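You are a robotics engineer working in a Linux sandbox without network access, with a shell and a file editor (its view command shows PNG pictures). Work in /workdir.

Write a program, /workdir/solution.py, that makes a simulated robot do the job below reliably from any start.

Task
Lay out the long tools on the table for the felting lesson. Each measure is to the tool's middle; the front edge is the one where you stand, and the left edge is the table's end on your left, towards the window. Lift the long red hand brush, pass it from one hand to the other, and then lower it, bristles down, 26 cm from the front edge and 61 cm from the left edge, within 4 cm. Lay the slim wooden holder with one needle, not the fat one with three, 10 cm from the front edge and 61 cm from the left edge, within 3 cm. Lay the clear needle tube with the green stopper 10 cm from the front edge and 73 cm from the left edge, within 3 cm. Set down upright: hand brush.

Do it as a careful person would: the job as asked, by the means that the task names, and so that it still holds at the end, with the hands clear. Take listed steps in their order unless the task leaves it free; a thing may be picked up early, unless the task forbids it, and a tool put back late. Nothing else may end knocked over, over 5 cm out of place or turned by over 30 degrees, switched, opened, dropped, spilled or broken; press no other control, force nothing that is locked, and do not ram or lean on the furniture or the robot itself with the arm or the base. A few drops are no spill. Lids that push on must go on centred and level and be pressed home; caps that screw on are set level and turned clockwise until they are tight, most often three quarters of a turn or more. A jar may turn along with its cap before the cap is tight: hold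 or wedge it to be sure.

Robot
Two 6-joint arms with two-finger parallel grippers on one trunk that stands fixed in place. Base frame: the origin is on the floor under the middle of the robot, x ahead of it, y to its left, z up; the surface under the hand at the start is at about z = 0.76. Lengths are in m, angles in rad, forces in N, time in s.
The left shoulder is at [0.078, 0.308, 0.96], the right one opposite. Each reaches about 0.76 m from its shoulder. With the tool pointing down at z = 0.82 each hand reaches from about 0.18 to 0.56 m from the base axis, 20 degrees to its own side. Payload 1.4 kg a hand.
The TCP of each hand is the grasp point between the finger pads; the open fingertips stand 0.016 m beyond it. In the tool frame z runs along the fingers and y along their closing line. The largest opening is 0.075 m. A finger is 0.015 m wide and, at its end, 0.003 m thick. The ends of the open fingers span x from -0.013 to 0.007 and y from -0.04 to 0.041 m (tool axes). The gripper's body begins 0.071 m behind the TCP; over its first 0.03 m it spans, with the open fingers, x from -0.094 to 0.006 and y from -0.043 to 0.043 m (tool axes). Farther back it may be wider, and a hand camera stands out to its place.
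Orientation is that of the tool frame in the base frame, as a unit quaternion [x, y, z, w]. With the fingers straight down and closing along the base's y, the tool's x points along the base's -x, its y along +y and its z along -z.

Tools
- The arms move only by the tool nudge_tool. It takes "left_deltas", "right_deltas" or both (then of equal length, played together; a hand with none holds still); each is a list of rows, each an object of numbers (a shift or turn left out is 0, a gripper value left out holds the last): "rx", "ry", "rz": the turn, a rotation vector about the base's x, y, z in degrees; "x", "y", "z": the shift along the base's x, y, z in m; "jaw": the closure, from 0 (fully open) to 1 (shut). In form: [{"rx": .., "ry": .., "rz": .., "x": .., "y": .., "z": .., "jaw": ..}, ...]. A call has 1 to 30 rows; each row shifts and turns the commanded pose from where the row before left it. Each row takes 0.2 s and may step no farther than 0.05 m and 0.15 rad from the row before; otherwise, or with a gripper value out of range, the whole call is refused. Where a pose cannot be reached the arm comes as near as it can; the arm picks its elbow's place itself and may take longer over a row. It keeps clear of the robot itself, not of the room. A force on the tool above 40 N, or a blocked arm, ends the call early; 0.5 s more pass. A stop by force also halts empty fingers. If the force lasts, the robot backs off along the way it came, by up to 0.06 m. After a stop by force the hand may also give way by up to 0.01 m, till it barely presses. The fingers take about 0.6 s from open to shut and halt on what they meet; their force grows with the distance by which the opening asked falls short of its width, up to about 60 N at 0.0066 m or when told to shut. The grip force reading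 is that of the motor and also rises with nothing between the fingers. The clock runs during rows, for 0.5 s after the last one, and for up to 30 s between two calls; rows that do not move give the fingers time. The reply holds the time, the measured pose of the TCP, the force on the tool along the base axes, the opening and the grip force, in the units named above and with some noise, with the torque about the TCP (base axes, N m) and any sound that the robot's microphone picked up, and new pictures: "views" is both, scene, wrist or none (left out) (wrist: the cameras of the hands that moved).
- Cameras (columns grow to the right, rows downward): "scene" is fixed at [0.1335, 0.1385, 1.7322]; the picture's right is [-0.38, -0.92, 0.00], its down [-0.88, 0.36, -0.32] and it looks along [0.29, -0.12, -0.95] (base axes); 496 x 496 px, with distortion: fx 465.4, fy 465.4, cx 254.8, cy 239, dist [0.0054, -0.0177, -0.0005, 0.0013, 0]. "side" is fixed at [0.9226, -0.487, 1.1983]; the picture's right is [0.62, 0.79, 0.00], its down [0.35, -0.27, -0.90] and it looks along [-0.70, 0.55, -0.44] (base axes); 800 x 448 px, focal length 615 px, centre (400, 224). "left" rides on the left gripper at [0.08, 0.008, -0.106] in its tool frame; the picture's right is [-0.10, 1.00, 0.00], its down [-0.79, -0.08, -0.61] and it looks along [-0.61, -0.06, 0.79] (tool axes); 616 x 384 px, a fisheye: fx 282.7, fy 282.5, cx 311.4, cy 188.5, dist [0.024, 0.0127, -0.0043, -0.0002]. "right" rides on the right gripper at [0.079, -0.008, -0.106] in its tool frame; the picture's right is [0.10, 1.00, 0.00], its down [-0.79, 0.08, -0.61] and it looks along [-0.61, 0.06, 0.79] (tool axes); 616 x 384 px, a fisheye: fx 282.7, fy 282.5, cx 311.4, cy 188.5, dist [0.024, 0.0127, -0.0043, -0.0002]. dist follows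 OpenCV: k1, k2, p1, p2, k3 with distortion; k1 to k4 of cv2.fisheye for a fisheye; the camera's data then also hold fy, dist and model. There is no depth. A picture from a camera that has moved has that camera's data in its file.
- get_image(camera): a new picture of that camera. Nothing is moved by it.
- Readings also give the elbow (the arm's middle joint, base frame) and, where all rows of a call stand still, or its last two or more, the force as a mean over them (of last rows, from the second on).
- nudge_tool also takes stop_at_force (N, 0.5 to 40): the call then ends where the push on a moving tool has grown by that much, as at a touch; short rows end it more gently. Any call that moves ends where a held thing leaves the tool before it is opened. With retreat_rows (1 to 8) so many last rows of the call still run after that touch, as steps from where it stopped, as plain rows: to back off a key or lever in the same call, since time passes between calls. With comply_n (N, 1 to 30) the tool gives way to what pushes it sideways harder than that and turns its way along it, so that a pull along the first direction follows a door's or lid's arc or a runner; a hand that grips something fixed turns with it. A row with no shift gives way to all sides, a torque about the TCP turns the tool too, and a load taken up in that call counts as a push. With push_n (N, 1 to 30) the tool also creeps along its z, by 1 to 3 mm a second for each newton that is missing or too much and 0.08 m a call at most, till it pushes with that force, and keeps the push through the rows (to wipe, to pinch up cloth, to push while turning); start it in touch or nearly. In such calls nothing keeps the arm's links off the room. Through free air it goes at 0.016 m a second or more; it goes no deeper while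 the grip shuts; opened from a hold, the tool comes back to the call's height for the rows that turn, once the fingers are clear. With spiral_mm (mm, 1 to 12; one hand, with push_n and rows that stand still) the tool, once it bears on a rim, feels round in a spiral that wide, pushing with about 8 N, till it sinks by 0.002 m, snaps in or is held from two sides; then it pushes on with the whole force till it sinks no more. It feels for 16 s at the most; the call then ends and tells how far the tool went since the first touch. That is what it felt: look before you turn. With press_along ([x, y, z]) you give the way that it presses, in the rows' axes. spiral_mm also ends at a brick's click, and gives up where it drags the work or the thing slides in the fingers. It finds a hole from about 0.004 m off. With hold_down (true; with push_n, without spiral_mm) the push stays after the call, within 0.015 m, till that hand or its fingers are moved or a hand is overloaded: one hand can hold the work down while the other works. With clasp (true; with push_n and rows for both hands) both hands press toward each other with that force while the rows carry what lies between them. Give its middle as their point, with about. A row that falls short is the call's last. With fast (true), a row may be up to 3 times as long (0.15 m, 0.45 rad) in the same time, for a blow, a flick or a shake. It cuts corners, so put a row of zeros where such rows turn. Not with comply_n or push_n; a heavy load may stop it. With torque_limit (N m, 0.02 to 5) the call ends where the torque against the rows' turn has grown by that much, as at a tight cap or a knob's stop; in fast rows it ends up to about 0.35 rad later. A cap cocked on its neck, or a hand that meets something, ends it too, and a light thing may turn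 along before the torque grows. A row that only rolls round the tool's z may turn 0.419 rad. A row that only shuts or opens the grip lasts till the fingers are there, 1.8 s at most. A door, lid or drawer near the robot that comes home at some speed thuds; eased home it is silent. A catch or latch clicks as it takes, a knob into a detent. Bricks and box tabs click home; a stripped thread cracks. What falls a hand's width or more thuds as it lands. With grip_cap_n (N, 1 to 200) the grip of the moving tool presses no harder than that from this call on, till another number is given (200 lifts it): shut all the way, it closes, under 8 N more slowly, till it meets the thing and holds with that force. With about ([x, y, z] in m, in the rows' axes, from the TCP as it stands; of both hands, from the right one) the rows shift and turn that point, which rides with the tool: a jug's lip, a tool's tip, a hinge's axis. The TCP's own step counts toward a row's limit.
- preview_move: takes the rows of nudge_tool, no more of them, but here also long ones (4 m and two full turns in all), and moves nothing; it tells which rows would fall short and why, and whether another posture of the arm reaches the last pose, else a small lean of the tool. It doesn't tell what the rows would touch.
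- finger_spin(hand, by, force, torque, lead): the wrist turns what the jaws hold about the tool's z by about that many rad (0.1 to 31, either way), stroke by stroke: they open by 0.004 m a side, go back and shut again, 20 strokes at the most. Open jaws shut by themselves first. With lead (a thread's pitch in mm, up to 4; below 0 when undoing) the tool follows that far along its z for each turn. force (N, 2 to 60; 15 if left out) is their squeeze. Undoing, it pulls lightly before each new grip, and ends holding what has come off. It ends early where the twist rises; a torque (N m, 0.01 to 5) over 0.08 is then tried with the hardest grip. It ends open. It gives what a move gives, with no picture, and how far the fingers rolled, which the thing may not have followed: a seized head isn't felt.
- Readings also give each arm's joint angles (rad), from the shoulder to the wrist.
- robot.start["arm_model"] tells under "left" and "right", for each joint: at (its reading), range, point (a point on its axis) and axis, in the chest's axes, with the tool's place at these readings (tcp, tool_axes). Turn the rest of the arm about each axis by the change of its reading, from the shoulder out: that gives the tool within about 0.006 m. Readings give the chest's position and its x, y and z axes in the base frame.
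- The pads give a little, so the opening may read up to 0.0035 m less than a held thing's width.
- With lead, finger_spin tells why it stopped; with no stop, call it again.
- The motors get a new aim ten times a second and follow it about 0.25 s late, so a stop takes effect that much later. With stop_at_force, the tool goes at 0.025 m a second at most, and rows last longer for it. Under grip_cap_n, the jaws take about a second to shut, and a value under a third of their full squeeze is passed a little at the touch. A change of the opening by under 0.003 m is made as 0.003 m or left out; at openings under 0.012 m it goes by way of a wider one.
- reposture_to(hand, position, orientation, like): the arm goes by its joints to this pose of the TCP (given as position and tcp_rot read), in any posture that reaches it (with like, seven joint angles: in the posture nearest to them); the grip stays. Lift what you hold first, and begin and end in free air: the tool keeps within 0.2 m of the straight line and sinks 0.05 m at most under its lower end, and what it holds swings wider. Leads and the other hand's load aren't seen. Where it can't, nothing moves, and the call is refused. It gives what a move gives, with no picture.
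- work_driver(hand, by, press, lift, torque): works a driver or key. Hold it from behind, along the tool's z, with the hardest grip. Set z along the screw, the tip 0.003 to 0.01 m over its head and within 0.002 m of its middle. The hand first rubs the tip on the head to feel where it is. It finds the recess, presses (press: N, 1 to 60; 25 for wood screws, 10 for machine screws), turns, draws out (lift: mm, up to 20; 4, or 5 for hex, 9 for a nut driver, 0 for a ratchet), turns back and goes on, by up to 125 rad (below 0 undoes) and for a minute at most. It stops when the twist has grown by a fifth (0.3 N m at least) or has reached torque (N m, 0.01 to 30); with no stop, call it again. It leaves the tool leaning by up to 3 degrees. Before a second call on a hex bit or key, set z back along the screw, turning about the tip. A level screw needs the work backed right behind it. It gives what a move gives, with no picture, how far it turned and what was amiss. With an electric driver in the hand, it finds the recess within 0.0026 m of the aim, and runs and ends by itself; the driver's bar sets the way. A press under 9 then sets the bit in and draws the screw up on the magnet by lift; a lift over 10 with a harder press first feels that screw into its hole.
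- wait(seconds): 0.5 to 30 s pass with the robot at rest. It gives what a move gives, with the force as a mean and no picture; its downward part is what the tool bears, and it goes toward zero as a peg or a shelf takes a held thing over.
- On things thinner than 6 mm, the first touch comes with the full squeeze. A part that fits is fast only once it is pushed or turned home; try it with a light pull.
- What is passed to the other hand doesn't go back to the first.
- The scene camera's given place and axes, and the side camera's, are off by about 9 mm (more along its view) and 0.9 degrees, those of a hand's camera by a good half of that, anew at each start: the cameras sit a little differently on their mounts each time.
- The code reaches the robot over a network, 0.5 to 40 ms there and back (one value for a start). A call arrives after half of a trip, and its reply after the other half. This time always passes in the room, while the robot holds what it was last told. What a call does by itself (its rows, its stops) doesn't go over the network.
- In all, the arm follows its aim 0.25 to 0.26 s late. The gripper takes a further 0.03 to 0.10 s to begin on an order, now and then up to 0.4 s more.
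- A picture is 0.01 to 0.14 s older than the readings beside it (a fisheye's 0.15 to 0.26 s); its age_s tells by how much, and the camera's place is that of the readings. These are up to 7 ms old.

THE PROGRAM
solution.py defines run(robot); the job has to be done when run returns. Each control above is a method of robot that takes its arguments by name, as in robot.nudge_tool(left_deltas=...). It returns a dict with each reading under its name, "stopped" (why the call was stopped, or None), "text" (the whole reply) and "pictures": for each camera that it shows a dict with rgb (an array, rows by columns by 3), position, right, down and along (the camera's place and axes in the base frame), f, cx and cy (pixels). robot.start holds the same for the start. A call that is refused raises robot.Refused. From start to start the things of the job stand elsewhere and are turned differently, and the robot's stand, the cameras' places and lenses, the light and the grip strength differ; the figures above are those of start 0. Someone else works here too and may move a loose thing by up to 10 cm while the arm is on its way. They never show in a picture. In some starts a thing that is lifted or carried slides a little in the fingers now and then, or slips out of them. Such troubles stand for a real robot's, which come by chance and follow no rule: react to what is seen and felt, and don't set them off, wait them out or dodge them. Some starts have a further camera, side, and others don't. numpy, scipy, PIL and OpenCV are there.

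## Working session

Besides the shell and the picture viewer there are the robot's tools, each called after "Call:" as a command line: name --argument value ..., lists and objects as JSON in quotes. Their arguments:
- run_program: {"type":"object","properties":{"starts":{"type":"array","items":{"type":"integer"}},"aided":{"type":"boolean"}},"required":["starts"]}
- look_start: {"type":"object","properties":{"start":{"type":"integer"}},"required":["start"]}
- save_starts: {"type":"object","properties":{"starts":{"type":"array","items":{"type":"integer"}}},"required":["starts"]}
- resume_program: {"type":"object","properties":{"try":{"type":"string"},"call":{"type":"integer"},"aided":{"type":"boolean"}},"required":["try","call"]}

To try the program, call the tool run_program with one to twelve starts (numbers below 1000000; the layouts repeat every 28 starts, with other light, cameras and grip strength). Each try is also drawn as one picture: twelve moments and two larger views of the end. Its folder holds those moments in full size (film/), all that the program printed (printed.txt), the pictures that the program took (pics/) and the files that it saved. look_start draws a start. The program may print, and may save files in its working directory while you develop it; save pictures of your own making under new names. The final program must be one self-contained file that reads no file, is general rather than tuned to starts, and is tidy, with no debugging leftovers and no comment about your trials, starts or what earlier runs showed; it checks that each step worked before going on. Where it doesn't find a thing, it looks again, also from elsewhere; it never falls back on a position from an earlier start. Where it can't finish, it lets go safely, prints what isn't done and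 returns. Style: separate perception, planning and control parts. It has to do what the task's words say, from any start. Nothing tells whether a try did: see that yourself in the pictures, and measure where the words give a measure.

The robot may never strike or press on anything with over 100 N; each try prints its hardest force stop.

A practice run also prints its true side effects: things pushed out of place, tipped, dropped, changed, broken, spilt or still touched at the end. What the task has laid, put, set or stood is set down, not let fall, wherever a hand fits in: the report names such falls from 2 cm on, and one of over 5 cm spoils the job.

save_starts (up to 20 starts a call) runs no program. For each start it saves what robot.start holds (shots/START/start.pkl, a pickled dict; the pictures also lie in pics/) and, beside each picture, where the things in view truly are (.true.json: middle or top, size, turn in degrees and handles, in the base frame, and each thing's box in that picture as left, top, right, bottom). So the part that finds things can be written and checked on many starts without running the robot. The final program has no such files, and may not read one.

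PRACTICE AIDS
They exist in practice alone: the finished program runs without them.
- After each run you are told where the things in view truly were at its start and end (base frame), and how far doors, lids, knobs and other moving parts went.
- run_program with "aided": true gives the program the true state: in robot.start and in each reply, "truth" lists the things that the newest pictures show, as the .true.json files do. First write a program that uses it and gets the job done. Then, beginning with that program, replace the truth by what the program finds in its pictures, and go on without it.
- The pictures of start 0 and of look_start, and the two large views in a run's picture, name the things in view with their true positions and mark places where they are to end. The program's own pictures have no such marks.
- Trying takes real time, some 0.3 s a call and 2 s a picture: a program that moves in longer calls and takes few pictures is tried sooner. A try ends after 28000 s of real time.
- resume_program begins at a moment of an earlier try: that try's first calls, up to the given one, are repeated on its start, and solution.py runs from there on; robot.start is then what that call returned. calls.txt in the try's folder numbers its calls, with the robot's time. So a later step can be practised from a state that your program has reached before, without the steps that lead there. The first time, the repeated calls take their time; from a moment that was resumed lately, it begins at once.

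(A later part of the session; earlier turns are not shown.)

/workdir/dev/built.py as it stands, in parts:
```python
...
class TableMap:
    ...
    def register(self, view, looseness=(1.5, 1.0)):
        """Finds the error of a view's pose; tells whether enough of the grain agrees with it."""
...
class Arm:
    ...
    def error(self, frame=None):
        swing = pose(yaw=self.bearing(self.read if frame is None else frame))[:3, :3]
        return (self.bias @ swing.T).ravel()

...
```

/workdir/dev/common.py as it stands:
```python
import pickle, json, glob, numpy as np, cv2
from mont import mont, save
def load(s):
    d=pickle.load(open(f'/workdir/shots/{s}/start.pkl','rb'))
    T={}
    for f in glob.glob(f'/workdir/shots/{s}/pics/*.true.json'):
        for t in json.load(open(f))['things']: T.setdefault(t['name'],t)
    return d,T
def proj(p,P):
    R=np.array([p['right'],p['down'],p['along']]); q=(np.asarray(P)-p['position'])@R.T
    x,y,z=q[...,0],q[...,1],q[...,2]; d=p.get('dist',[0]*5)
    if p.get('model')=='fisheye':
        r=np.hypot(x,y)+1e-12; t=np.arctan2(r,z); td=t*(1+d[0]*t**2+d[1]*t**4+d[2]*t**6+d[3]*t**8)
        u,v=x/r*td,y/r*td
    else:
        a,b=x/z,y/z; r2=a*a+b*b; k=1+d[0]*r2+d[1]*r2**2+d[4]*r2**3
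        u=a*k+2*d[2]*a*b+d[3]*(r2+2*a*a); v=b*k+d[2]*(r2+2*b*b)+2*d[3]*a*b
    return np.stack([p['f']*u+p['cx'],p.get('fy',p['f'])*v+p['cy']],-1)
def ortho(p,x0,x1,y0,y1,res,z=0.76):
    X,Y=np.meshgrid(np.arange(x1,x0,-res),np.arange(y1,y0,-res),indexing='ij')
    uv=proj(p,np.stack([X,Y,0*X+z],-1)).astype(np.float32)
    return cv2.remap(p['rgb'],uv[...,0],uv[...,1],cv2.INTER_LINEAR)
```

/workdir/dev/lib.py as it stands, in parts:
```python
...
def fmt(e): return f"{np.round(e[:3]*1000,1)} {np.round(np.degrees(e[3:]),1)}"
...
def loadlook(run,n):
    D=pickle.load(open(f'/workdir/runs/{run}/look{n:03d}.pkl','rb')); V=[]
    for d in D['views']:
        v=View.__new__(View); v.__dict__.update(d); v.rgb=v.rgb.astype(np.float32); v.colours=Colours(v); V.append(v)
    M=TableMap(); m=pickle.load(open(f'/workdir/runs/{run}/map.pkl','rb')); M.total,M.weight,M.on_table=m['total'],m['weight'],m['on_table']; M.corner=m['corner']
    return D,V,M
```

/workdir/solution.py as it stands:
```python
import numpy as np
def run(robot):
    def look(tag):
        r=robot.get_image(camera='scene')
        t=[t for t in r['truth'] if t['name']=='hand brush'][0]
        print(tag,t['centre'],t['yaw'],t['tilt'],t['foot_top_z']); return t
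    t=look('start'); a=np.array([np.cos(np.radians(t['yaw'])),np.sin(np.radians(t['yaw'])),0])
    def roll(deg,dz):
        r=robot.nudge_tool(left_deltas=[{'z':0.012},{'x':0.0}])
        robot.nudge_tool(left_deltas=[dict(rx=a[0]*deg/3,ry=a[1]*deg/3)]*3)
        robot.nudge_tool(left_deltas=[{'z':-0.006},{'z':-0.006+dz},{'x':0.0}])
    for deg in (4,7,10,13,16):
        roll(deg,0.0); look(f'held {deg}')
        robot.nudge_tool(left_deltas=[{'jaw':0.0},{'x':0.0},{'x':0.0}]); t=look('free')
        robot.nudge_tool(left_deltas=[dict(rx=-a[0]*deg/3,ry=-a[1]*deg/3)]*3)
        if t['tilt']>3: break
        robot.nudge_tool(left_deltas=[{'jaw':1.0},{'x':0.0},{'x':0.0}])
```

```bash
cd /workdir/dev; grep -l UNREG ../runs/01*/dev.txt; cat > t28.py <<'E'
from lib import *
ims=[]
for run,n in (('017_start5',65),('017_start5',109),('019_start5',77)):
    D,V,M=loadlook(run,n); v=V[0]; e0=v.error.copy(); ims.append(v.rgb.astype(np.uint8))
    for d in [(0,0,0),(3,0,0),(-3,0,0),(0,3,0),(0,-3,0),(-3,3,0),(-3,-3,0)]:
        v.error=e0+np.r_[0,0,0,np.radians(d)]; v.registered=False; v.support=None
        ok=M.register(v); print(run,n,d,ok,fmt(v.error),v.support)
cv2.imwrite('m1.png',np.hstack(ims)[...,::-1])
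E
python t28.py
```

```text
../runs/017_start5/dev.txt
../runs/019_start5/dev.txt
017_start5 65 (0, 0, 0) False [-1.3  5.5 -5.8] [ 3.5 -0.1 -0.4] None
017_start5 65 (3, 0, 0) False [-1.3  5.5 -5.8] [ 6.5 -0.1 -0.4] None
017_start5 65 (-3, 0, 0) False [-1.3  5.5 -5.8] [ 0.5 -0.1 -0.4] None
017_start5 65 (0, 3, 0) False [-1.3  5.5 -5.8] [ 3.5  2.9 -0.4] None
017_start5 65 (0, -3, 0) False [-1.3  5.5 -5.8] [ 3.5 -3.1 -0.4] None
017_start5 65 (-3, 3, 0) False [-1.3  5.5 -5.8] [ 0.5  2.9 -0.4] None
017_start5 65 (-3, -3, 0) False [-1.3  5.5 -5.8] [ 0.5 -3.1 -0.4] None
017_start5 109 (0, 0, 0) False [ 0.1  3.7 -1.6] [ 2.9 -0.3 -0.4] None
017_start5 109 (3, 0, 0) False [ 0.1  3.7 -1.6] [ 5.9 -0.3 -0.4] None
017_start5 109 (-3, 0, 0) False [ 0.1  3.7 -1.6] [-0.1 -0.3 -0.4] None
017_start5 109 (0, 3, 0) False [ 0.1  3.7 -1.6] [ 2.9  2.7 -0.4] None
017_start5 109 (0, -3, 0) False [ 0.1  3.7 -1.6] [ 2.9 -3.3 -0.4] None
017_start5 109 (-3, 3, 0) False [ 0.1  3.7 -1.6] [-0.1  2.7 -0.4] None
017_start5 109 (-3, -3, 0) False [ 0.1  3.7 -1.6] [-0.1 -3.3 -0.4] None
019_start5 77 (0, 0, 0) False [-1.5  5.9 -8. ] [ 3.4  0.3 -0. ] None
019_start5 77 (3, 0, 0) False [-1.5  5.9 -8. ] [ 6.4  0.3 -0. ] None
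019_start5 77 (-3, 0, 0) False [-1.5  5.9 -8. ] [ 0.4  0.3 -0. ] None
019_start5 77 (0, 3, 0) False [-1.5  5.9 -8. ] [ 3.4  3.3 -0. ] None
019_start5 77 (0, -3, 0) False [-1.5  5.9 -8. ] [ 3.4 -2.7 -0. ] None
019_start5 77 (-3, 3, 0) False [-1.5  5.9 -8. ] [ 0.4  3.3 -0. ] None
019_start5 77 (-3, -3, 0) False [-1.5  5.9 -8. ] [ 0.4 -2.7 -0. ] None
```

View /workdir/dev/m1.png

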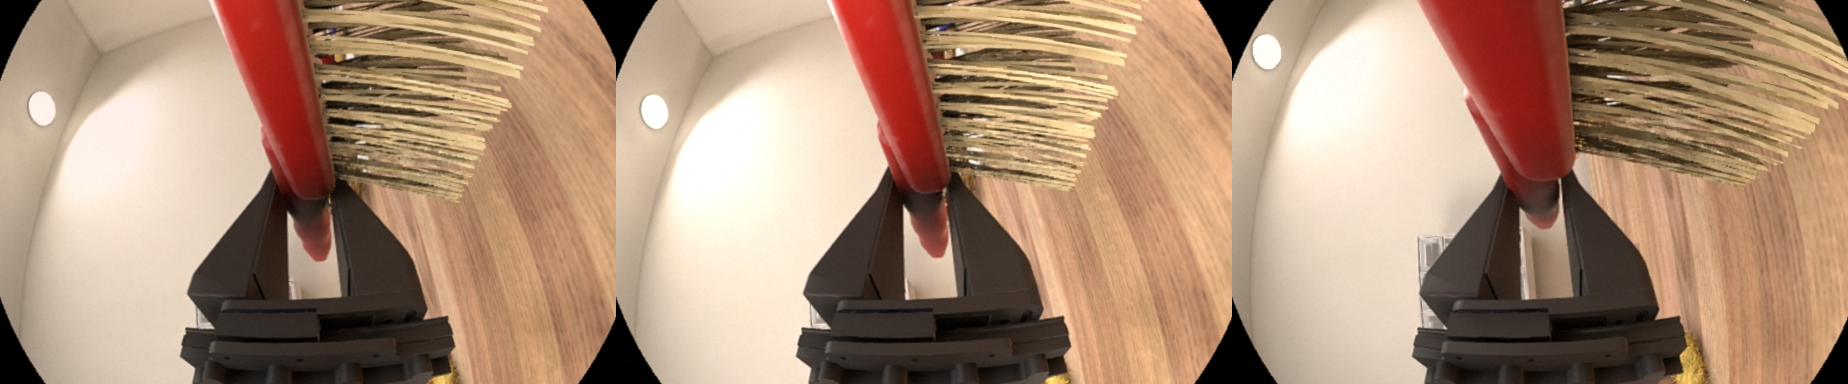

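```bash
cd /workdir/dev; wc -l src/*.py; cat build.py; ls
```

```text
  115 src/a_head.py
  226 src/b_view.py
  156 src/c_map.py
   42 src/d_tips.py
  250 src/e_tools.py
   73 src/f_eyes.py
  257 src/k_plan.py
   13 src/m_ctrl.py
   71 src/p_kin.py
  184 src/q_rig.py
  236 src/s_job.py
 1623 total
import glob, sys
text=''.join(open(f).read() for f in sorted(glob.glob('/workdir/dev/src/*.py')))
open('/workdir/dev/built.py','w').write(text)
if sys.argv[1]=='final': open('/workdir/solution.py','w').write(text)
else:
    opts=dict(a.split('=') for a in sys.argv[2:])
    open('/workdir/solution.py','w').write(text+f'\nOPTS={opts!r}\n'+open('/workdir/dev/wrap.py').read().replace('#FAULTS',open('/workdir/dev/faults.py').read()))
__pycache__
brief.py
build.py
built.py
carve.npy
common.py
ed.py
err11.pkl
err15.pkl
err22.pkl
err24.pkl
err3.pkl
err6.pkl
faults.py
lib.py
m1.png
m2.png
m3.png
mont.py
o1.txt
o2.txt
reg.pkl
reg2.pkl
showlog.py
src
src_bak1
src_bak2
story.py
summ.py
t1.py
t10.py
t11.py
t12.py
t13.py
t14.py
t15.py
t16.py
t17.py
t18.py
t19.py
t2.py
t20.py
t21.py
t22.py
t23.py
t24.py
t25.py
t26.py
t27.py
t28.py
t3.py
t4.py
t5.py
t6.py
t7.py
t8.py
t9.py
wrap.py
```

```bash
cd /workdir/dev; cat src/s_job.py
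```

```text
# ======================================================================================
# The job
# ======================================================================================

ATTEMPTS = 9
AIMED_MISS, ACCEPTED_MISS = 0.35, 0.7  # shares of a tool's tolerance


class Job:
    """The steps of the task, each followed by a check and begun again if it went wrong."""

    def __init__(self, robot):
        self.rig = Rig(robot)
        self.eyes = Eyes(self.rig)
        self.planner = None
        self.giver = None  # the hand that first lifted the brush
        self.taker = None  # the hand that it was passed to; no other takes it after that
        self.undone = list(TOOLS)

    def do(self):
        self.survey()
        for _ in range(3):
            for tool in list(self.undone):
                self.see_to(tool)
                self.undone.remove(tool)
            self.inspect()
            if not self.undone:
                return
        raise Failure("the tools do not stay in their places")

    def survey(self):
        """Maps the table, measures its edges and finds the tools."""
        for count, stand in enumerate(STANDS, 1):
            self.take_stand(stand)
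            self.eyes.collect()
            if count >= 3 and self.eyes.make_map():
                break
        else:
            raise Failure("the table's edges are not to be seen")
        self.planner = Planner(self.eyes.corner, self.eyes.places)
        self.locate(TOOLS)

    def inspect(self):
        """Looks at all tools with the hands clear, and notes those that are not in place."""
        self.take_stand(STANDS[0])
        self.locate(TOOLS)
        self.undone = [tool for tool in TOOLS if not self.is_laid(tool, ACCEPTED_MISS)]

    def is_laid(self, tool, miss):
        ready = tool is not BRUSH or (self.taker is not None and is_upright(self.eyes.places[BRUSH]))
        return ready and self.planner.miss(tool) < miss

    def see_to(self, tool):
        """Moves a tool till it is seen to be in its place."""
        moves = 0
        for attempt in range(ATTEMPTS):
            try:
                if attempt > 0:
                    self.locate([tool])
                if self.is_laid(tool, AIMED_MISS if moves < 2 else ACCEPTED_MISS):
                    return
                self.move_brush() if tool is BRUSH else self.move(tool)
                moves += 1
            except Setback as setback:
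                print(f"Trying again: {setback}.")
                self.let_go()
                if any(arm.load for arm in self.rig.arms):
                    break
        raise Failure(f"the {tool.name} could not be laid")

    def locate(self, tools):
        """Looks for tools from where the hands are, and then from one stand after another."""
        for stand in (None, *STANDS):
            if stand is not None:
                self.take_stand(stand)
            views = self.eyes.look(self.rig.arms, scene=True)
            tools = [tool for tool in tools if not self.eyes.find(tool, views)]
            if not tools:
                return
        raise Failure(f"the {tools[0].name} is not to be seen")

    def move_brush(self):
        """Lifts, passes and lowers the brush; after a mishap, first stands it up within reach."""
        if self.taker is None and is_upright(self.eyes.places[BRUSH]):
            givers = self.rig.arms if self.giver is None else [self.giver]
            plan = self.planner.plan_handover([(giver, self.rig.other(giver)) for giver in givers])
            if plan is not None:
                self.pick_up(plan.giver, BRUSH, plan.giver_grip)
                self.hand_over(plan)
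                self.set_down(plan.taker)
                return
        self.move(BRUSH, self.taker or self.giver)

    def move(self, tool, owner=None):
        """Moves a tool with one hand: with the one whose turn it is, if that reaches it."""
        arm, grip = self.planner.plan_move(self.rig.arms, tool, owner, self.taker)
        if tool is BRUSH and arm is not self.taker:
            self.taker = None
        self.pick_up(arm, tool, grip)
        self.set_down(arm)

    def pick_up(self, arm, tool, grip):
        """Comes down on a tool in stages, looking at each, and shuts the fingers on it."""
        self.park(self.rig.other(arm))
        for stand_off in STAND_OFFS:
            self.aim(arm, tool, grip, stand_off)
        place = self.eyes.places[tool]
        self.rig.open(arm, opening_for(tool, grip))
        if self.rig.lower(arm, place @ grip, patience=2) > 0.008:
            raise Setback(f"the fingers do not get down beside the {tool.name}")
        taken = grip.copy()
        off = (inverse(place) @ arm.pose())[:3, 3] - grip[:3, 3]
        taken[:3, 3] += off - (off @ grip[:3, 1]) * grip[:3, 1]
        self.rig.shut(arm, tool, taken)
        if tool is BRUSH and self.giver is None:
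            self.giver = arm

    def aim(self, arm, tool, grip, stand_off):
        """Brings a hand in line with a grip, by what its own camera shows."""
        for _ in range(3):
            before = self.eyes.places[tool]
            self.rig.move({arm: transit(arm, within_reach(arm, backed(before @ grip, stand_off)))})
            if not self.eyes.find(tool, self.eyes.look([arm])):
                del self.eyes.places[tool]
                raise Setback(f"the {tool.name} is not where it was seen")
            distance, angle = gap(before, self.eyes.places[tool])
            if distance > 0.03 or angle > 20.0:
                raise Setback(f"the {tool.name} has moved")
            if distance < 0.012 and angle < 6.0:
                return

    def hand_over(self, plan):
        """Lifts the brush to where the hands meet, and opens the first once the second holds it."""
        giver, taker = plan.giver, plan.taker
        meeting = plan.meeting @ giver.grip
        self.rig.move({giver: [raised(giver, giver.pose(), meeting[2, 3]), meeting]})
        for stand_off in STAND_OFFS:
            goal = backed(giver.load_pose() @ plan.taker_grip, stand_off)
            self.rig.move({taker: [within_reach(taker, goal)]})
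            self.check_grip(giver, self.rig.arms)
        self.rig.settle(taker, giver.load_pose() @ plan.taker_grip)
        try:
            self.rig.shut(taker, BRUSH, plan.taker_grip)
        finally:
            if taker.load is not None:
                self.taker, giver.load = taker, None
        self.rig.open(giver)
        self.back_off(giver)
        self.check_grip(taker, self.rig.arms)
        self.park(giver)

    def check_grip(self, arm, lookers):
        """Measures anew how the brush sits in a hand."""
        grip = self.eyes.grip_on_brush(arm, self.eyes.look(lookers, scene=True))
        if grip is not None:
            arm.grip = grip

    def set_down(self, arm):
        """Carries what a hand holds to its rest, lowers it onto the table and lets go of it."""
        tool = arm.load
        rest = self.planner.plan_rest(arm, self.taker is not None)
        goal = rest @ arm.grip
        height = goal[2, 3] + self.planner.plan_lift(arm, rest)
        above = raised(arm, goal, goal[2, 3] + (0.055 if tool is BRUSH else LOW_LIFT))
        self.rig.move({arm: [raised(arm, arm.pose(), height), raised(arm, goal, height), above]})
        if tool is BRUSH:
            self.check_grip(arm, self.rig.arms)
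            self.rig.lower(arm, shifted(rest @ arm.grip, -0.003 * UP), patience=2)
        else:
            self.eyes.look([arm])
            self.rig.lower(arm, shifted(goal, 0.0015 * UP), patience=1)
        self.eyes.places[tool] = rest
        self.leave(arm)

    def set_down_here(self, arm):
        """Lowers what a hand holds straight down, as it is, and lets go of it."""
        tool = arm.load
        points = [*apply(arm.load_pose(), lattice(*tool.box)), *apply(arm.pose(), hand_parts(arm.width))]
        self.rig.lower(arm, shifted(arm.pose(), (TABLE_Z - np.min(points, 0)[2]) * UP), patience=2)
        self.eyes.places[tool] = arm.load_pose()
        self.leave(arm)

    def leave(self, arm):
        self.rig.release(arm, opening_for(arm.load, arm.grip))
        self.back_off(arm)
        self.rig.open(arm)
        if is_level(arm.pose()):
            self.park(arm)

    def back_off(self, arm):
        near, far = (backed(arm.pose(), distance) for distance in sorted(STAND_OFFS))
        self.rig.move({arm: [near, within_reach(arm, far)]})

    def take_stand(self, stand):
        self.rig.roam(dict(zip(self.rig.arms, stand)))

    def park(self, arm):
        if gap(arm.pose(), arm.berth)[0] > 0.03:
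            self.rig.roam({arm: arm.berth})

    def let_go(self):
        """Takes the empty hands away; sets down what is still held, and takes that hand away too."""
        for arm in sorted(self.rig.arms, key=lambda arm: arm.load is not None):
            for set_down in (self.set_down, self.set_down, self.set_down_here, self.set_down_here):
                if arm.load is not None:
                    self.attempt(set_down, arm)
            if arm.load is None and not self.attempt(self.clear, arm):
                self.attempt(self.rig.withdraw, arm)

    def clear(self, arm):
        if arm.pose()[2, 3] < TRANSIT_Z + 0.04:
            self.rig.open(arm, min(arm.width + 0.01, FULLY_OPEN))
            self.back_off(arm)
        self.rig.open(arm)
        self.park(arm)

    @staticmethod
    def attempt(step, arm):
        """Tells whether a step with a hand went well."""
        try:
            step(arm)
        except Setback as setback:
            print(f"While clearing the {arm.hand} hand: {setback}.")
            return False
        return True


def run(robot):
    job = Job(robot)
    try:
        job.do()
        print("Done: all three tools were seen in their places.")
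    except Failure as failure:
        print(f"Stopping: {failure}. Not done: {', '.join(tool.name for tool in job.undone)}.")
        job.let_go()
```

```bash
cd /workdir/dev; cat src/k_plan.py
```

```text
# ======================================================================================
# Planning
# ======================================================================================

STAND_OFFS = (0.09, 0.045)  # how far back from a grip the hand stops to look
TRANSIT_Z = TABLE_Z + 0.15
LOW_LIFT, HIGH_LIFT = 0.04, 0.10
LIFTS = (LOW_LIFT, HIGH_LIFT, 0.14)
TRUNK_FRONT = 0.15
IMPOSSIBLE = 1000.0

# Pairs of poses (left, right) from which the hands overlook the table. They rest at the first.
STANDS = (
    (tool_pose((0.27, 0.46, 1.0), 0.0, 2.0), tool_pose((0.27, -0.40, 1.0), 0.0, 2.0)),
    (tool_pose((0.39, 0.54, 1.0), 0.0, 10.0), tool_pose((0.41, -0.22, 1.0), 0.0, 10.0)),
    (tool_pose((0.36, 0.22, 1.02), 0.0, 12.0), tool_pose((0.28, -0.06, 1.0), 0.0, 5.0)),
    (tool_pose((0.36, 0.42, 0.98), 45.0, 12.0), tool_pose((0.36, -0.34, 0.98), 60.0, 12.0)),
    (tool_pose((0.36, 0.16, 0.98), -60.0, 12.0), tool_pose((0.36, -0.20, 0.98), -45.0, 12.0)),
)


def lattice(low, high, step=0.015):
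    """Points that fill a box."""
    axes = [np.linspace(a, b, int((b - a) / step) + 2) for a, b in zip(low, high)]
    return np.stack(np.meshgrid(*axes), -1).reshape(-1, 3)


# The gripper's body and its camera, in the tool frame.
HAND_BODY = np.vstack([lattice((-0.094, -0.045, -0.10), (0.006, 0.045, -0.071), 0.025),
                       lattice((0.02, -0.025, -0.13), (0.10, 0.025, -0.09), 0.025)])


def opening_for(tool, grip):
    """How wide the fingers are opened to come down on a grip, and to leave it."""
    thickness = 2 * tool.radius
    if tool is BRUSH and abs(grip[2, 1]) > 0.7:
        return FULLY_OPEN
    if tool is BRUSH:
        thickness = 0.019 if grip[0, 3] < 0.0 else np.abs(grip[1:3, 1]) @ (0.035, 0.058)
    return min(thickness + 0.027, FULLY_OPEN)


def hand_parts(opening):
    """Points on the gripper's body, followed by points on its open fingers."""
    finger = lattice((-0.008, -0.002, -0.02), (0.007, 0.002, 0.016))
    return np.vstack([HAND_BODY, finger - (0.0, opening / 2, 0.0), finger + (0.0, opening / 2, 0.0)])


def backed(hand, distance):
    return hand @ pose((0.0, 0.0, -distance))


def within_reach(arm, goal):
    """A pose in the air, drawn towards the shoulder as far as the arm needs."""
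    inward = -pose(yaw=arm.bearing(goal))[:3, 0]
    choices = [shifted(goal, pull * inward) for pull in np.arange(0.0, 0.15, 0.005)]
    return choices[np.argmax(arm.kinematics.room(list(map(arm.reading_for, choices))) > 0.06)]


def raised(arm, hand, height):
    """A hand's pose brought up to a height, if it is lower."""
    return within_reach(arm, shifted(hand, max(height - hand[2, 3], 0.0) * UP))


def is_level(hand):
    return hand[2, 2] > -0.6


def transit(arm, goal):
    """A route for an empty hand that stays above everything on the table."""
    start = arm.pose()
    distance, angle = gap(start, goal)
    if distance < 0.08 and angle < 20.0:
        return [goal]
    height = TRANSIT_Z + (0.1 if is_level(start) else 0.0)
    return [raised(arm, end, height) for end in (start, goal) if end[2, 3] < height - 0.02] + [goal]


class Options:
    """Poses to choose from, each with the cost of choosing it."""

    def __init__(self, pairs):
        self.poses, self.costs = map(np.array, zip(*pairs))

    def __add__(self, other):
        return Options([*zip(self.poses, self.costs), *zip(other.poses, other.costs)])


def brush_grips(points, headings, leans, roll=0.0):
    """Grips at points of the brush, the first of them best, from above or from a roll around it."""
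    return Options((pose(point, roll=roll) @ tool_pose((0.0, 0.0, 0.0), heading, lean),
                    abs(lean - 20.0) / 10.0 + 100.0 * abs(point[0] - points[0][0]))
                   for point, heading, lean in itertools.product(points, headings, leans))


def end_grips(leans):
    """The grips on the standing brush's head and those on its handle, each facing the other end."""
    return brush_grips([(0.075, 0.0, 0.053)], [180.0], leans), brush_grips([(-0.055, 0.0, 0.064)], [0.0], leans)


def grips_on(tool, place):
    """The ways in which one hand can take a tool, as poses of the hand in the tool's frame."""
    if tool is not BRUSH:
        return Options(
            (tool_pose((slide, 0.0, 0.016 * np.cos(lean) + 0.007 * np.sin(lean) - tool.radius),
                       heading, np.degrees(lean)), 3.0 * lean + 100.0 * abs(slide + 0.003))
            for lean, heading, slide in itertools.product(np.radians([10, 17, 24, 31, 38]), (0.0, 180.0),
                                                          (-0.003, -0.022, 0.016)))
    if is_upright(place):
        head, handle = end_grips((10, 20, 28, 36))
        return head + handle
    headings, leans, side = (0.0, 180.0), (10, 22, 34), np.sign(place[2, 1])
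    if place[2, 2] < -0.7:
        return brush_grips([(x, 0.0, 0.02) for x in (0.045, 0.005, 0.11)], headings, leans, 180.0)
    handle = [(x, 0.003 * side, 0.061) for x in (-0.04, -0.075)]
    across = [(x, 0.005 * side, 0.029) for x in (0.045, 0.005, 0.11)]
    return brush_grips(handle + across, headings, leans, -90.0 * side)


@dataclass
class Handover:
    giver: "Arm"
    giver_grip: np.ndarray
    meeting: np.ndarray
    taker: "Arm"
    taker_grip: np.ndarray


class Planner:
    """Chooses hands, grips and places: within the arms' reach, and clear of the other tools."""

    def __init__(self, corner, places):
        self.corner, self.places = corner, places

    def on_table(self, from_front, from_left, heading=0.0, height=0.0):
        return self.corner @ pose((from_front, -from_left, height), heading)

    def miss(self, tool):
        """How far a tool is from its spot, as a share of what is allowed."""
        off = self.places[tool][:2, 3] - self.on_table(*tool.spot)[:2, 3]
        return np.linalg.norm(off) / tool.tolerance

    def rests_at_spot(self, tool):
        """The brush is best laid along the front edge; the thin tools side by side, pointing away."""
        front, left = tool.spot
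        headings = np.arange(-180.0, 180.0, 10.0)
        skews = {BRUSH: 1.5 * (np.abs(headings) - 90.0), HOLDER: headings,
                 TUBE: 90.0 - np.abs(np.abs(headings) - 90.0)}[tool]
        height = 0.0 if tool is BRUSH else tool.radius
        return Options((self.on_table(front - short, left, heading, height),
                        min((skew / 30.0) ** 2, 5.0 + abs(skew) / 30.0) + 400.0 * short)
                       for (heading, skew), short in itertools.product(zip(headings, skews), (0.0, 0.01)))

    def interim_rests(self, arm):
        """Where the brush can wait for a new grip, its handle towards the arm if that can be.

        It is best stood up, if need be with a little lean; else it is laid or tipped on its side.
        """
        rests = []
        for roll, cost in ((0, 40.0), (4, 50.0), (-4, 50.0), (90, 200.0), (-90, 200.0), (120, 300.0), (-120, 300.0)):
            rolled = pose(roll=roll) @ pose(-BRUSH_PIVOT)
            height = -apply(rolled, BRUSH_HEAD_CORNERS)[:, 2].min()
            for front, left, heading in itertools.product((0.14, 0.19), (0.46, 0.56, 0.66), range(0, 360, 30)):
                rest = self.on_table(front, left, heading, height) @ rolled
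                stretch = np.linalg.norm((apply(rest, (-0.05, 0.0, 0.06)) - arm.kinematics.shoulder)[:2])
                rests.append((rest, cost + 200.0 * max(stretch - 0.45, 0.0)))
        return Options(rests)

    def clearance(self, tool, points):
        """The least distance of each set of points from the tools other than this one."""
        distances = [other.distance(place, points).min(-1)
                     for other, place in self.places.items() if other is not tool]
        return np.min(distances + [np.ones(points.shape[:-2])], axis=0)

    def holding_costs(self, arm, tool, places, grips):
        """The cost of holding a tool at each place (rows) with each grip (columns)."""
        hands = places.poses[:, None] @ grips.poses[None]
        parts = np.array([hand_parts(opening_for(tool, grip)) for grip in grips.poses])
        points = parts @ hands[..., :3, :3].swapaxes(-1, -2) + hands[..., None, :3, 3]
        heights = points[..., 2] - TABLE_Z
        usable = ((heights[..., :len(HAND_BODY)].min(-1) > 0.018) & (heights.min(-1) > -0.004)
                  & (points[..., 0].min(-1) > TRUNK_FRONT)
                  & (hands[..., 2, 2] < -0.05))
        readings = np.reshape([arm.reading_for(hand) for hand in hands[usable]], (-1, 4, 4))
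        room = np.full(usable.shape, -1.0)
        if usable.any():
            room[usable] = np.minimum(arm.kinematics.room(readings),
                                      arm.kinematics.room(backed(readings, STAND_OFFS[-1])))
        bulk = np.array([apply(place, lattice(*tool.box)) for place in places.poses])
        clearance = np.minimum(self.clearance(tool, points), self.clearance(tool, bulk)[:, None])
        return (np.where(room > 0.0, 10.0 * np.maximum(1.0 - room / 0.2, 0.0) ** 2, IMPOSSIBLE)
                + 20.0 * np.maximum(1.0 - clearance / 0.02, 0.0) ** 2 + 80.0 * (clearance < 0.002)
                + 15.0 * np.maximum(-arm.side * hands[..., 1, 3] - 0.08, 0.0)
                + 5.0 * np.maximum(hands[..., 0, 0], 0.0) + 3.0 * hands[..., 2, 1] ** 2 + places.costs[:, None])

    def moving_costs(self, arm, tool, starts, grips, ends):
        """The cost of taking a tool from each start (rows) to its best end, with each grip (columns)."""
        return (self.holding_costs(arm, tool, starts, grips) + grips.costs
                + self.holding_costs(arm, tool, ends, grips).min(0))

    def rests_for(self, arm, tool, passed):
        """Where a hand may put a tool: the brush may go to its spot only once it was passed."""
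        if tool is not BRUSH:
            return self.rests_at_spot(tool)
        return self.interim_rests(arm) + self.rests_at_spot(tool) if passed else self.interim_rests(arm)

    def plan_move(self, arms, tool, owner, taker):
        """The hand and the grip with which to move a tool. The owner, if any, has the first call."""
        here, grips = Options([(self.places[tool], 0.0)]), grips_on(tool, self.places[tool])
        costs = np.array([self.moving_costs(arm, tool, here, grips, self.rests_for(arm, tool, arm is taker))[0]
                          + (0.0 if owner in (None, arm) else IMPOSSIBLE / 2) for arm in arms])
        arm, grip = np.unravel_index(np.argmin(costs), costs.shape)
        if costs.min() >= IMPOSSIBLE:
            raise Failure(f"the {tool.name} is out of reach")
        return arms[arm], grips.poses[grip]

    def plan_rest(self, arm, passed):
        """The rest that is best for what a hand holds, with the grip as it is now."""
        rests = self.rests_for(arm, arm.load, passed)
        costs = self.holding_costs(arm, arm.load, rests, Options([(arm.grip, 0.0)]))[:, 0]
        if costs.min() >= IMPOSSIBLE:
            raise Setback(f"the {arm.load.name} cannot be set down with this grip")
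        return rests.poses[np.argmin(costs)]

    def plan_handover(self, pairs):
        """The best way to take the standing brush to its spot by way of a giver and a taker."""
        here, rests = Options([(self.places[BRUSH], 0.0)]), self.rests_at_spot(BRUSH)
        ends = end_grips((22, 29, 36))
        best, least = None, IMPOSSIBLE
        for (giver, taker), end in itertools.product(pairs, (0, 1)):
            given, taken = ends[end], ends[1 - end]
            along = giver.side * (90.0, -90.0)[end]
            meetings = Options(
                (self.on_table(front, left, along + skew, HIGH_LIFT), 40.0 * (0.18 - front) + abs(skew) / 15.0)
                for front, left, skew in itertools.product((0.18, 0.14, 0.10), (0.56, 0.61, 0.66), (0, -15, 15)))
            giving = self.moving_costs(giver, BRUSH, meetings, given, here)
            taking = self.moving_costs(taker, BRUSH, meetings, taken, rests)
            costs = giving.min(1) + taking.min(1) - meetings.costs
            row = np.argmin(costs)
            if costs[row] < least:
                best, least = Handover(giver, given.poses[giving[row].argmin()], meetings.poses[row],
                                       taker, taken.poses[taking[row].argmin()]), costs[row]
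        return best

    def plan_lift(self, arm, rest):
        """The least height above its rest at which a tool is carried clear of the table and the others."""
        parts = np.vstack([HAND_BODY, apply(inverse(arm.grip), lattice(*arm.load.box))])
        goal = rest @ arm.grip
        for lift in [lift for lift in LIFTS if arm.load is not BRUSH or lift >= HIGH_LIFT]:
            ends = [arm.reading_for(raised(arm, end, goal[2, 3] + lift)) for end in (arm.pose(), goal)]
            swept = np.array([apply(disturbed(hand, arm.error(hand)), parts)
                              for hand in arm.kinematics.path(*ends)])
            if self.clearance(arm.load, swept).min() > 0.015 and swept[..., 2].min() > TABLE_Z + lift / 3:
                break
        return lift
```

```bash
cd /workdir/dev; cat src/a_head.py src/m_ctrl.py src/p_kin.py src/q_rig.py
```

```text
"""Lays out a hand brush, a slim needle holder and a needle tube on the craft table.

The joint readings and the cameras' given places are a few degrees off, so every picture is
first registered against a map of the table's wood grain. That gives the true pose of the
camera, and of the hand that carries it, in one frame in which the table's edges and the
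tools are measured too. Poses are 4 x 4 matrices in that frame; lengths are in m.
"""
import contextlib
import itertools
from dataclasses import dataclass

import cv2
import numpy as np
from scipy import ndimage
from scipy.optimize import least_squares
from scipy.spatial.transform import Rotation

HANDS = ("left", "right")
TABLE_Z = 0.76
FARTHEST_REACH = 0.66
UP = np.array([0.0, 0.0, 1.0])


class Failure(Exception):
    """A step that cannot be finished."""


class Setback(Failure):
    """A step that went wrong, and can be begun again."""


@dataclass(frozen=True)
class Tool:
    """A thing of the job. The long axis of its frame is x, and its middle is at x = y = 0."""

    name: str
    spot: tuple  # where it belongs: from the front edge, and from the left edge
    tolerance: float
    box: tuple  # two opposite corners of its bulk
    radius: float  # of the part that is gripped
    widths: tuple  # what the fingers may read when they hold it
    squeeze: float

    def distance(self, place, points):
        """How far points are from the tool's bulk when it is at a place."""
        local = apply(inverse(place), points)
        return np.linalg.norm(local - np.clip(local, *self.box), axis=-1)


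BRUSH = Tool("hand brush", (0.26, 0.61), 0.04, ((-0.14, -0.019, 0.0), (0.143, 0.019, 0.075)),
             0.0175, (0.013, 0.066), 200.0)
HOLDER = Tool("slim needle holder", (0.10, 0.61), 0.03, ((-0.05, -0.006, -0.006), (0.095, 0.006, 0.006)),
              0.006, (0.005, 0.015), 20.0)
TUBE = Tool("needle tube", (0.10, 0.73), 0.03, ((-0.052, -0.009, -0.009), (0.052, 0.009, 0.009)),
            0.009, (0.011, 0.024), 20.0)
TOOLS = (BRUSH, HOLDER, TUBE)


# ======================================================================================
# Geometry
# ======================================================================================

def pose(position=(0.0, 0.0, 0.0), yaw=0.0, pitch=0.0, roll=0.0):
    """A pose from a position and turns, in degrees, about z, then y, then x."""
    result = np.eye(4)
    result[:3, :3] = Rotation.from_euler("ZYX", [yaw, pitch, roll], degrees=True).as_matrix()
    result[:3, 3] = position
    return result


def tool_pose(position, heading, lean=0.0, bank=0.0):
    """A hand that points down, faces along heading, and leans its fingers that way."""
    return pose(position, heading, 0.0, bank) @ pose(pitch=180.0 - lean)


def apply(frame, points):
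    return np.asarray(points) @ frame[:3, :3].T + frame[:3, 3]


def inverse(frame):
    return np.linalg.inv(frame)


def shifted(frame, shift):
    return pose(shift) @ frame


def disturbed(frame, change, pivot=None):
    """The frame shifted by change[:3] and turned about pivot by the rotation vector change[3:]."""
    pivot = frame[:3, 3] if pivot is None else pivot
    motion = np.eye(4)
    motion[:3, :3] = Rotation.from_rotvec(change[3:]).as_matrix()
    motion[:3, 3] = pivot + change[:3] - motion[:3, :3] @ pivot
    return motion @ frame


def difference(start, end):
    """The shift and rotation vector that take start to end."""
    turn = Rotation.from_matrix(end[:3, :3] @ start[:3, :3].T).as_rotvec()
    return np.concatenate([end[:3, 3] - start[:3, 3], turn])


def gap(start, end):
    """The distance and the angle, in degrees, between two poses."""
    change = difference(start, end)
    return np.linalg.norm(change[:3]), np.degrees(np.linalg.norm(change[3:]))


def heading_of(direction):
    return float(np.degrees(np.arctan2(direction[1], direction[0])))


def wrapped(degrees):
    return (degrees + 180.0) % 360.0 - 180.0


# ======================================================================================
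# Control
# ======================================================================================

FULLY_OPEN = 0.075
ROW_KEYS = ("x", "y", "z", "rx", "ry", "rz")
STRAIGHTEST_ELBOW = 0.5  # a straighter arm sags and shakes
WRIST_MARGIN = 0.35  # near the ends of the fifth joint the wrist has to swing round
LOWEST_WRIST = TABLE_Z + 0.05
TRUNK_EDGE = np.array([0.185, 0.0, 0.98])  # the wrist stays ahead of this or above it


class Kinematics:
    """One arm's joints, solved for many tool poses at a time."""

    def __init__(self, start, hand):
        model = start["arm_model"][hand]
        chest = pose(start["chest position"])
        chest[:3, :3] = np.array(start["chest axes"]).T
        self.used = np.flatnonzero(np.linalg.norm(model["axis"], axis=1) > 0.5)
        self.home = np.array(model["at"])[self.used]
        self.limits = np.array(model["range"])[self.used]
        self.points = apply(chest, np.array(model["point"])[self.used])
        axes = np.array(model["axis"])[self.used] @ chest[:3, :3].T
        self.axes = axes / np.linalg.norm(axes, axis=1, keepdims=True)
        tool = pose(model["tcp"])
        tool[:3, :3] = Rotation.from_matrix(np.array(model["tool_axes"]).T).as_matrix()
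        self.tool = chest @ tool
        self.shoulder = self.points[0]

    def forward(self, angles):
        """The tool poses, and the joints' points and axes, for rows of joint angles."""
        frames = np.tile(np.eye(4), (len(angles), 1, 1))
        points, axes = [], []
        for point, axis, turn in zip(self.points, self.axes, (angles - self.home).T):
            points.append(frames[:, :3, :3] @ point + frames[:, :3, 3])
            axes.append(frames[:, :3, :3] @ axis)
            joint = np.tile(np.eye(4), (len(angles), 1, 1))
            joint[:, :3, :3] = Rotation.from_rotvec(np.outer(turn, axis)).as_matrix()
            joint[:, :3, 3] = point - joint[:, :3, :3] @ point
            frames = frames @ joint
        return frames @ self.tool, np.stack(points, 1), np.stack(axes, 1)

    def solve(self, targets):
        """Joint angles for the poses, and the least room that they leave (below 0: no reach)."""
        targets = np.reshape(targets, (-1, 4, 4))
        angles = np.tile(self.home, (len(targets), 1))
        for _ in range(25):
            tools, points, axes = self.forward(angles)
            turns = targets[:, :3, :3] @ tools[:, :3, :3].transpose(0, 2, 1)
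            misses = np.hstack([targets[:, :3, 3] - tools[:, :3, 3],
                                0.2 * Rotation.from_matrix(turns).as_rotvec()])
            rates = np.concatenate([np.cross(axes, tools[:, None, :3, 3] - points), 0.2 * axes], 2)
            normal = rates @ rates.transpose(0, 2, 1) + 1e-4 * np.eye(6)
            steps = np.linalg.solve(normal, rates @ misses[:, :, None])[:, :, 0]
            angles += np.clip(steps, -0.4, 0.4)
            angles[:, :-1] = np.clip(angles[:, :-1], *self.limits[:-1].T)
        angles[:, -1] = np.radians(wrapped(np.degrees(angles[:, -1])))
        room = np.minimum(angles - self.limits[:, 0], self.limits[:, 1] - angles)
        wrist = points[:, 3:]
        room = np.min([room.min(1), room[:, 4] - WRIST_MARGIN, 0.4 * (angles[:, 2] - STRAIGHTEST_ELBOW),
                       10.0 * (wrist[..., 2].min(1) - LOWEST_WRIST),
                       10.0 * (wrist - TRUNK_EDGE)[..., ::2].max(2).min(1)], axis=0)
        miss = np.linalg.norm(misses, axis=1)
        return angles, np.where(miss < 0.001, room, -1.0 - miss)

    def room(self, targets):
        return self.solve(targets)[1]

    def path(self, start, end, pace=1.0):
        """Poses, one for each row, on an eased line between the joint angles of two poses."""
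        first, last = self.solve([start, end])[0]

        def poses_at(shares):
            return self.forward(first + np.outer(shares, last - first))[0]

        steps = [gap(*pair) for pair in itertools.pairwise(poses_at(np.linspace(0.0, 1.0, 9)))]
        rows = 8.0 * np.max(np.divide(steps, (0.028, 5.0))) / pace
        phases = np.linspace(0.0, np.pi, int(rows + np.sqrt(rows)) + 2)[1:]
        return list(poses_at((1.0 - np.cos(phases)) / 2))



class Arm:
    """What one arm was told, what it reads, how far that is from the truth, and what it holds."""

    def __init__(self, start, hand):
        self.hand = hand
        self.side = 1.0 if hand == "left" else -1.0
        self.berth = STANDS[0][HANDS.index(hand)]
        self.kinematics = Kinematics(start, hand)
        self.read = self.command = self.reading_in(start)
        self.width = start[f"{hand}_width"]
        self.first_angles = [float(angle) for angle in start[f"{hand}_joint angles"]]
        self.bias = np.zeros((2, 3))  # the readings' error, in axes that swing with the arm
        self.load = None
        self.grip = None  # the hand's pose in the frame of its load

    def reading_in(self, reply):
        read = pose(reply[f"{self.hand}_position"])
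        read[:3, :3] = Rotation.from_quat(reply[f"{self.hand}_tcp_rot"]).as_matrix()
        return read

    def note(self, reply):
        self.read, self.width = self.reading_in(reply), reply[f"{self.hand}_width"]

    def bearing(self, frame):
        return heading_of(frame[:3, 3] - self.kinematics.shoulder)

    def error(self, frame=None):
        swing = pose(yaw=self.bearing(self.read if frame is None else frame))[:3, :3]
        return (self.bias @ swing.T).ravel()

    def calibrate(self, view):
        if view.registered:
            self.bias = view.error.reshape(2, 3) @ pose(yaw=self.bearing(view.read_tool))[:3, :3]

    def pose(self):
        return disturbed(self.read, self.error())

    def reading_for(self, goal):
        return disturbed(goal, -self.error(goal))

    def load_pose(self):
        return self.pose() @ inverse(self.grip)


class Rig:
    """Moves the arms and fingers, and checks after each call that it went as meant."""

    def __init__(self, robot):
        self.robot = robot
        self.arms = [Arm(robot.start, hand) for hand in HANDS]

    def other(self, arm):
        return self.arms[1 - self.arms.index(arm)]

    def send(self, rows, **options):
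        moving = any(row.get(key) for row in itertools.chain(*rows.values()) for key in ROW_KEYS)
        try:
            reply = self.robot.nudge_tool(**{f"{arm.hand}_deltas": rows[arm] for arm in rows}, **options)
        except self.robot.Refused as refusal:
            for arm in rows:
                arm.command = arm.read
            raise Setback(f"a move was refused: {refusal}") from refusal
        cut_short = reply["stopped"] or (moving and "out of reach" in reply["text"] and "out of reach")
        for arm in self.arms:
            arm.note(reply)
            if cut_short and arm in rows:
                arm.command = arm.read
        for arm in self.arms:
            if arm.load is not None and not arm.load.widths[0] < arm.width < arm.load.widths[1]:
                tool, arm.load = arm.load, None
                if self.other(arm).load is None:
                    raise Setback(f"the {tool.name} is not in the {arm.hand} hand")
        if cut_short:
            raise Setback(f"a move was cut short: {cut_short}")
        return reply

    def play(self, paths):
        """Leads each arm's command through its poses, one a row."""
        for first in range(0, max(map(len, paths.values())), 30):
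            count = min(30, max(map(len, paths.values())) - first)
            rows = {arm: [] for arm in paths}
            for (arm, path), index in itertools.product(paths.items(), range(first, first + count)):
                step = path[min(index, len(path) - 1)]
                change, arm.command = difference(arm.command, step), step
                values = np.concatenate([change[:3], np.degrees(change[3:])])
                rows[arm].append(dict(zip(ROW_KEYS, values.tolist())))
            self.send(rows)

    def move(self, routes):
        """Moves arms, at the same time, through lists of true poses."""
        paths = {}
        for arm, route in routes.items():
            stops = [arm.command, *map(arm.reading_for, route)]
            paths[arm] = [step for start, end in itertools.pairwise(stops)
                          for step in arm.kinematics.path(start, end, 0.7 if arm.load else 1.0)]
        self.play(paths)

    def roam(self, goals):
        """Takes empty hands to poses in free air, where a hand rests close to its command."""
        self.move({arm: transit(arm, goal) for arm, goal in goals.items()})
        for arm in goals:
            distance, angle = gap(arm.command, arm.read)
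            if distance > 0.012 or angle > 2.5:
                arm.command = arm.read

    def withdraw(self, arm):
        """Frees an empty hand that cannot go the planned way: straight up, and then by its joints."""
        for _ in range(6):
            with contextlib.suppress(Setback):
                self.send({arm: [{"z": 0.025}]})
        try:
            arm.note(self.robot.reposture_to(
                hand=arm.hand, position=arm.berth[:3, 3].tolist(), like=arm.first_angles,
                orientation=Rotation.from_matrix(arm.berth[:3, :3]).as_quat().tolist()))
        except self.robot.Refused as refusal:
            raise Setback(f"a move was refused: {refusal}") from refusal
        finally:
            arm.command = arm.read

    def correct(self, arm, change):
        """Adds a change to the command, so that the lag of the soft joints is kept."""
        self.play({arm: arm.kinematics.path(arm.command, disturbed(arm.command, change), 0.5)})

    def settle(self, arm, goal):
        """Brings a hand to a nearby pose by its readings."""
        for _ in range(5):
            distance, angle = gap(arm.pose(), goal)
            if distance < 0.002 and angle < 0.8:
                return
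            self.correct(arm, difference(arm.pose(), goal))
        distance, angle = gap(arm.pose(), goal)
        if distance > 0.012 or angle > 6.0:
            raise Setback(f"the {arm.hand} hand does not get where it should")

    def lower(self, arm, goal, patience):
        """Sinks to a pose, or till it is held up; returns the height that is left.

        Close to the pose, so many steps without way count as a touch. Higher up it takes more
        of them, since the joints' friction stalls the hand too.
        """
        self.settle(arm, shifted(goal, 0.02 * UP))
        self.correct(arm, difference(arm.pose(), shifted(goal, 0.007 * UP)))
        stalls = 0
        while (height := arm.pose()[2, 3] - goal[2, 3]) > 0.0007:
            if stalls >= (patience if height < 0.004 else 5):
                break
            change = 0.4 * difference(arm.pose(), goal)
            change[2] = -np.clip(height, 0.002, 0.003)
            self.correct(arm, change)
            stalls = stalls + 1 if height - (arm.pose()[2, 3] - goal[2, 3]) < 0.0007 else 0
        if stalls or arm.load is not None:
            self.relax(arm, goal)
        return arm.pose()[2, 3] - goal[2, 3]

    def relax(self, arm, goal):
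        """Leaves the load to the table, so that the arm does not spring when it lets go."""
        slack = arm.reading_for(goal)
        slack[:3, 3] = arm.read[:3, 3]
        self.play({arm: arm.kinematics.path(arm.command, slack, 0.2)})

    def release(self, arm, width):
        """Opens a little at first, so that the fingers steady the load while it settles."""
        self.open(arm, arm.width + 0.005)
        self.open(arm, width)

    def open(self, arm, width=FULLY_OPEN):
        arm.load = None
        self.send({arm: [{"jaw": 1.0 - width / FULLY_OPEN}]})
        if arm.width < width - 0.006:
            self.send({arm: [{"x": 0.0}] * 4})
        if arm.width < width - 0.006:
            raise Setback(f"the {arm.hand} hand does not open")

    def shut(self, arm, tool, grip):
        arm.load, arm.grip = tool, grip
        self.send({arm: [{"jaw": 1.0}, {"x": 0.0}, {"x": 0.0}]}, grip_cap_n=tool.squeeze)
        if arm.load is None:
            raise Setback(f"the {arm.hand} hand missed the {tool.name}")

    def pictures_from(self, arms):
        return self.send({arm: [{"x": 0.0}] * 2 for arm in arms}, views="wrist")["pictures"]

    def scene_picture(self):
        return self.robot.get_image(camera="scene")["pictures"]["scene"]
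```

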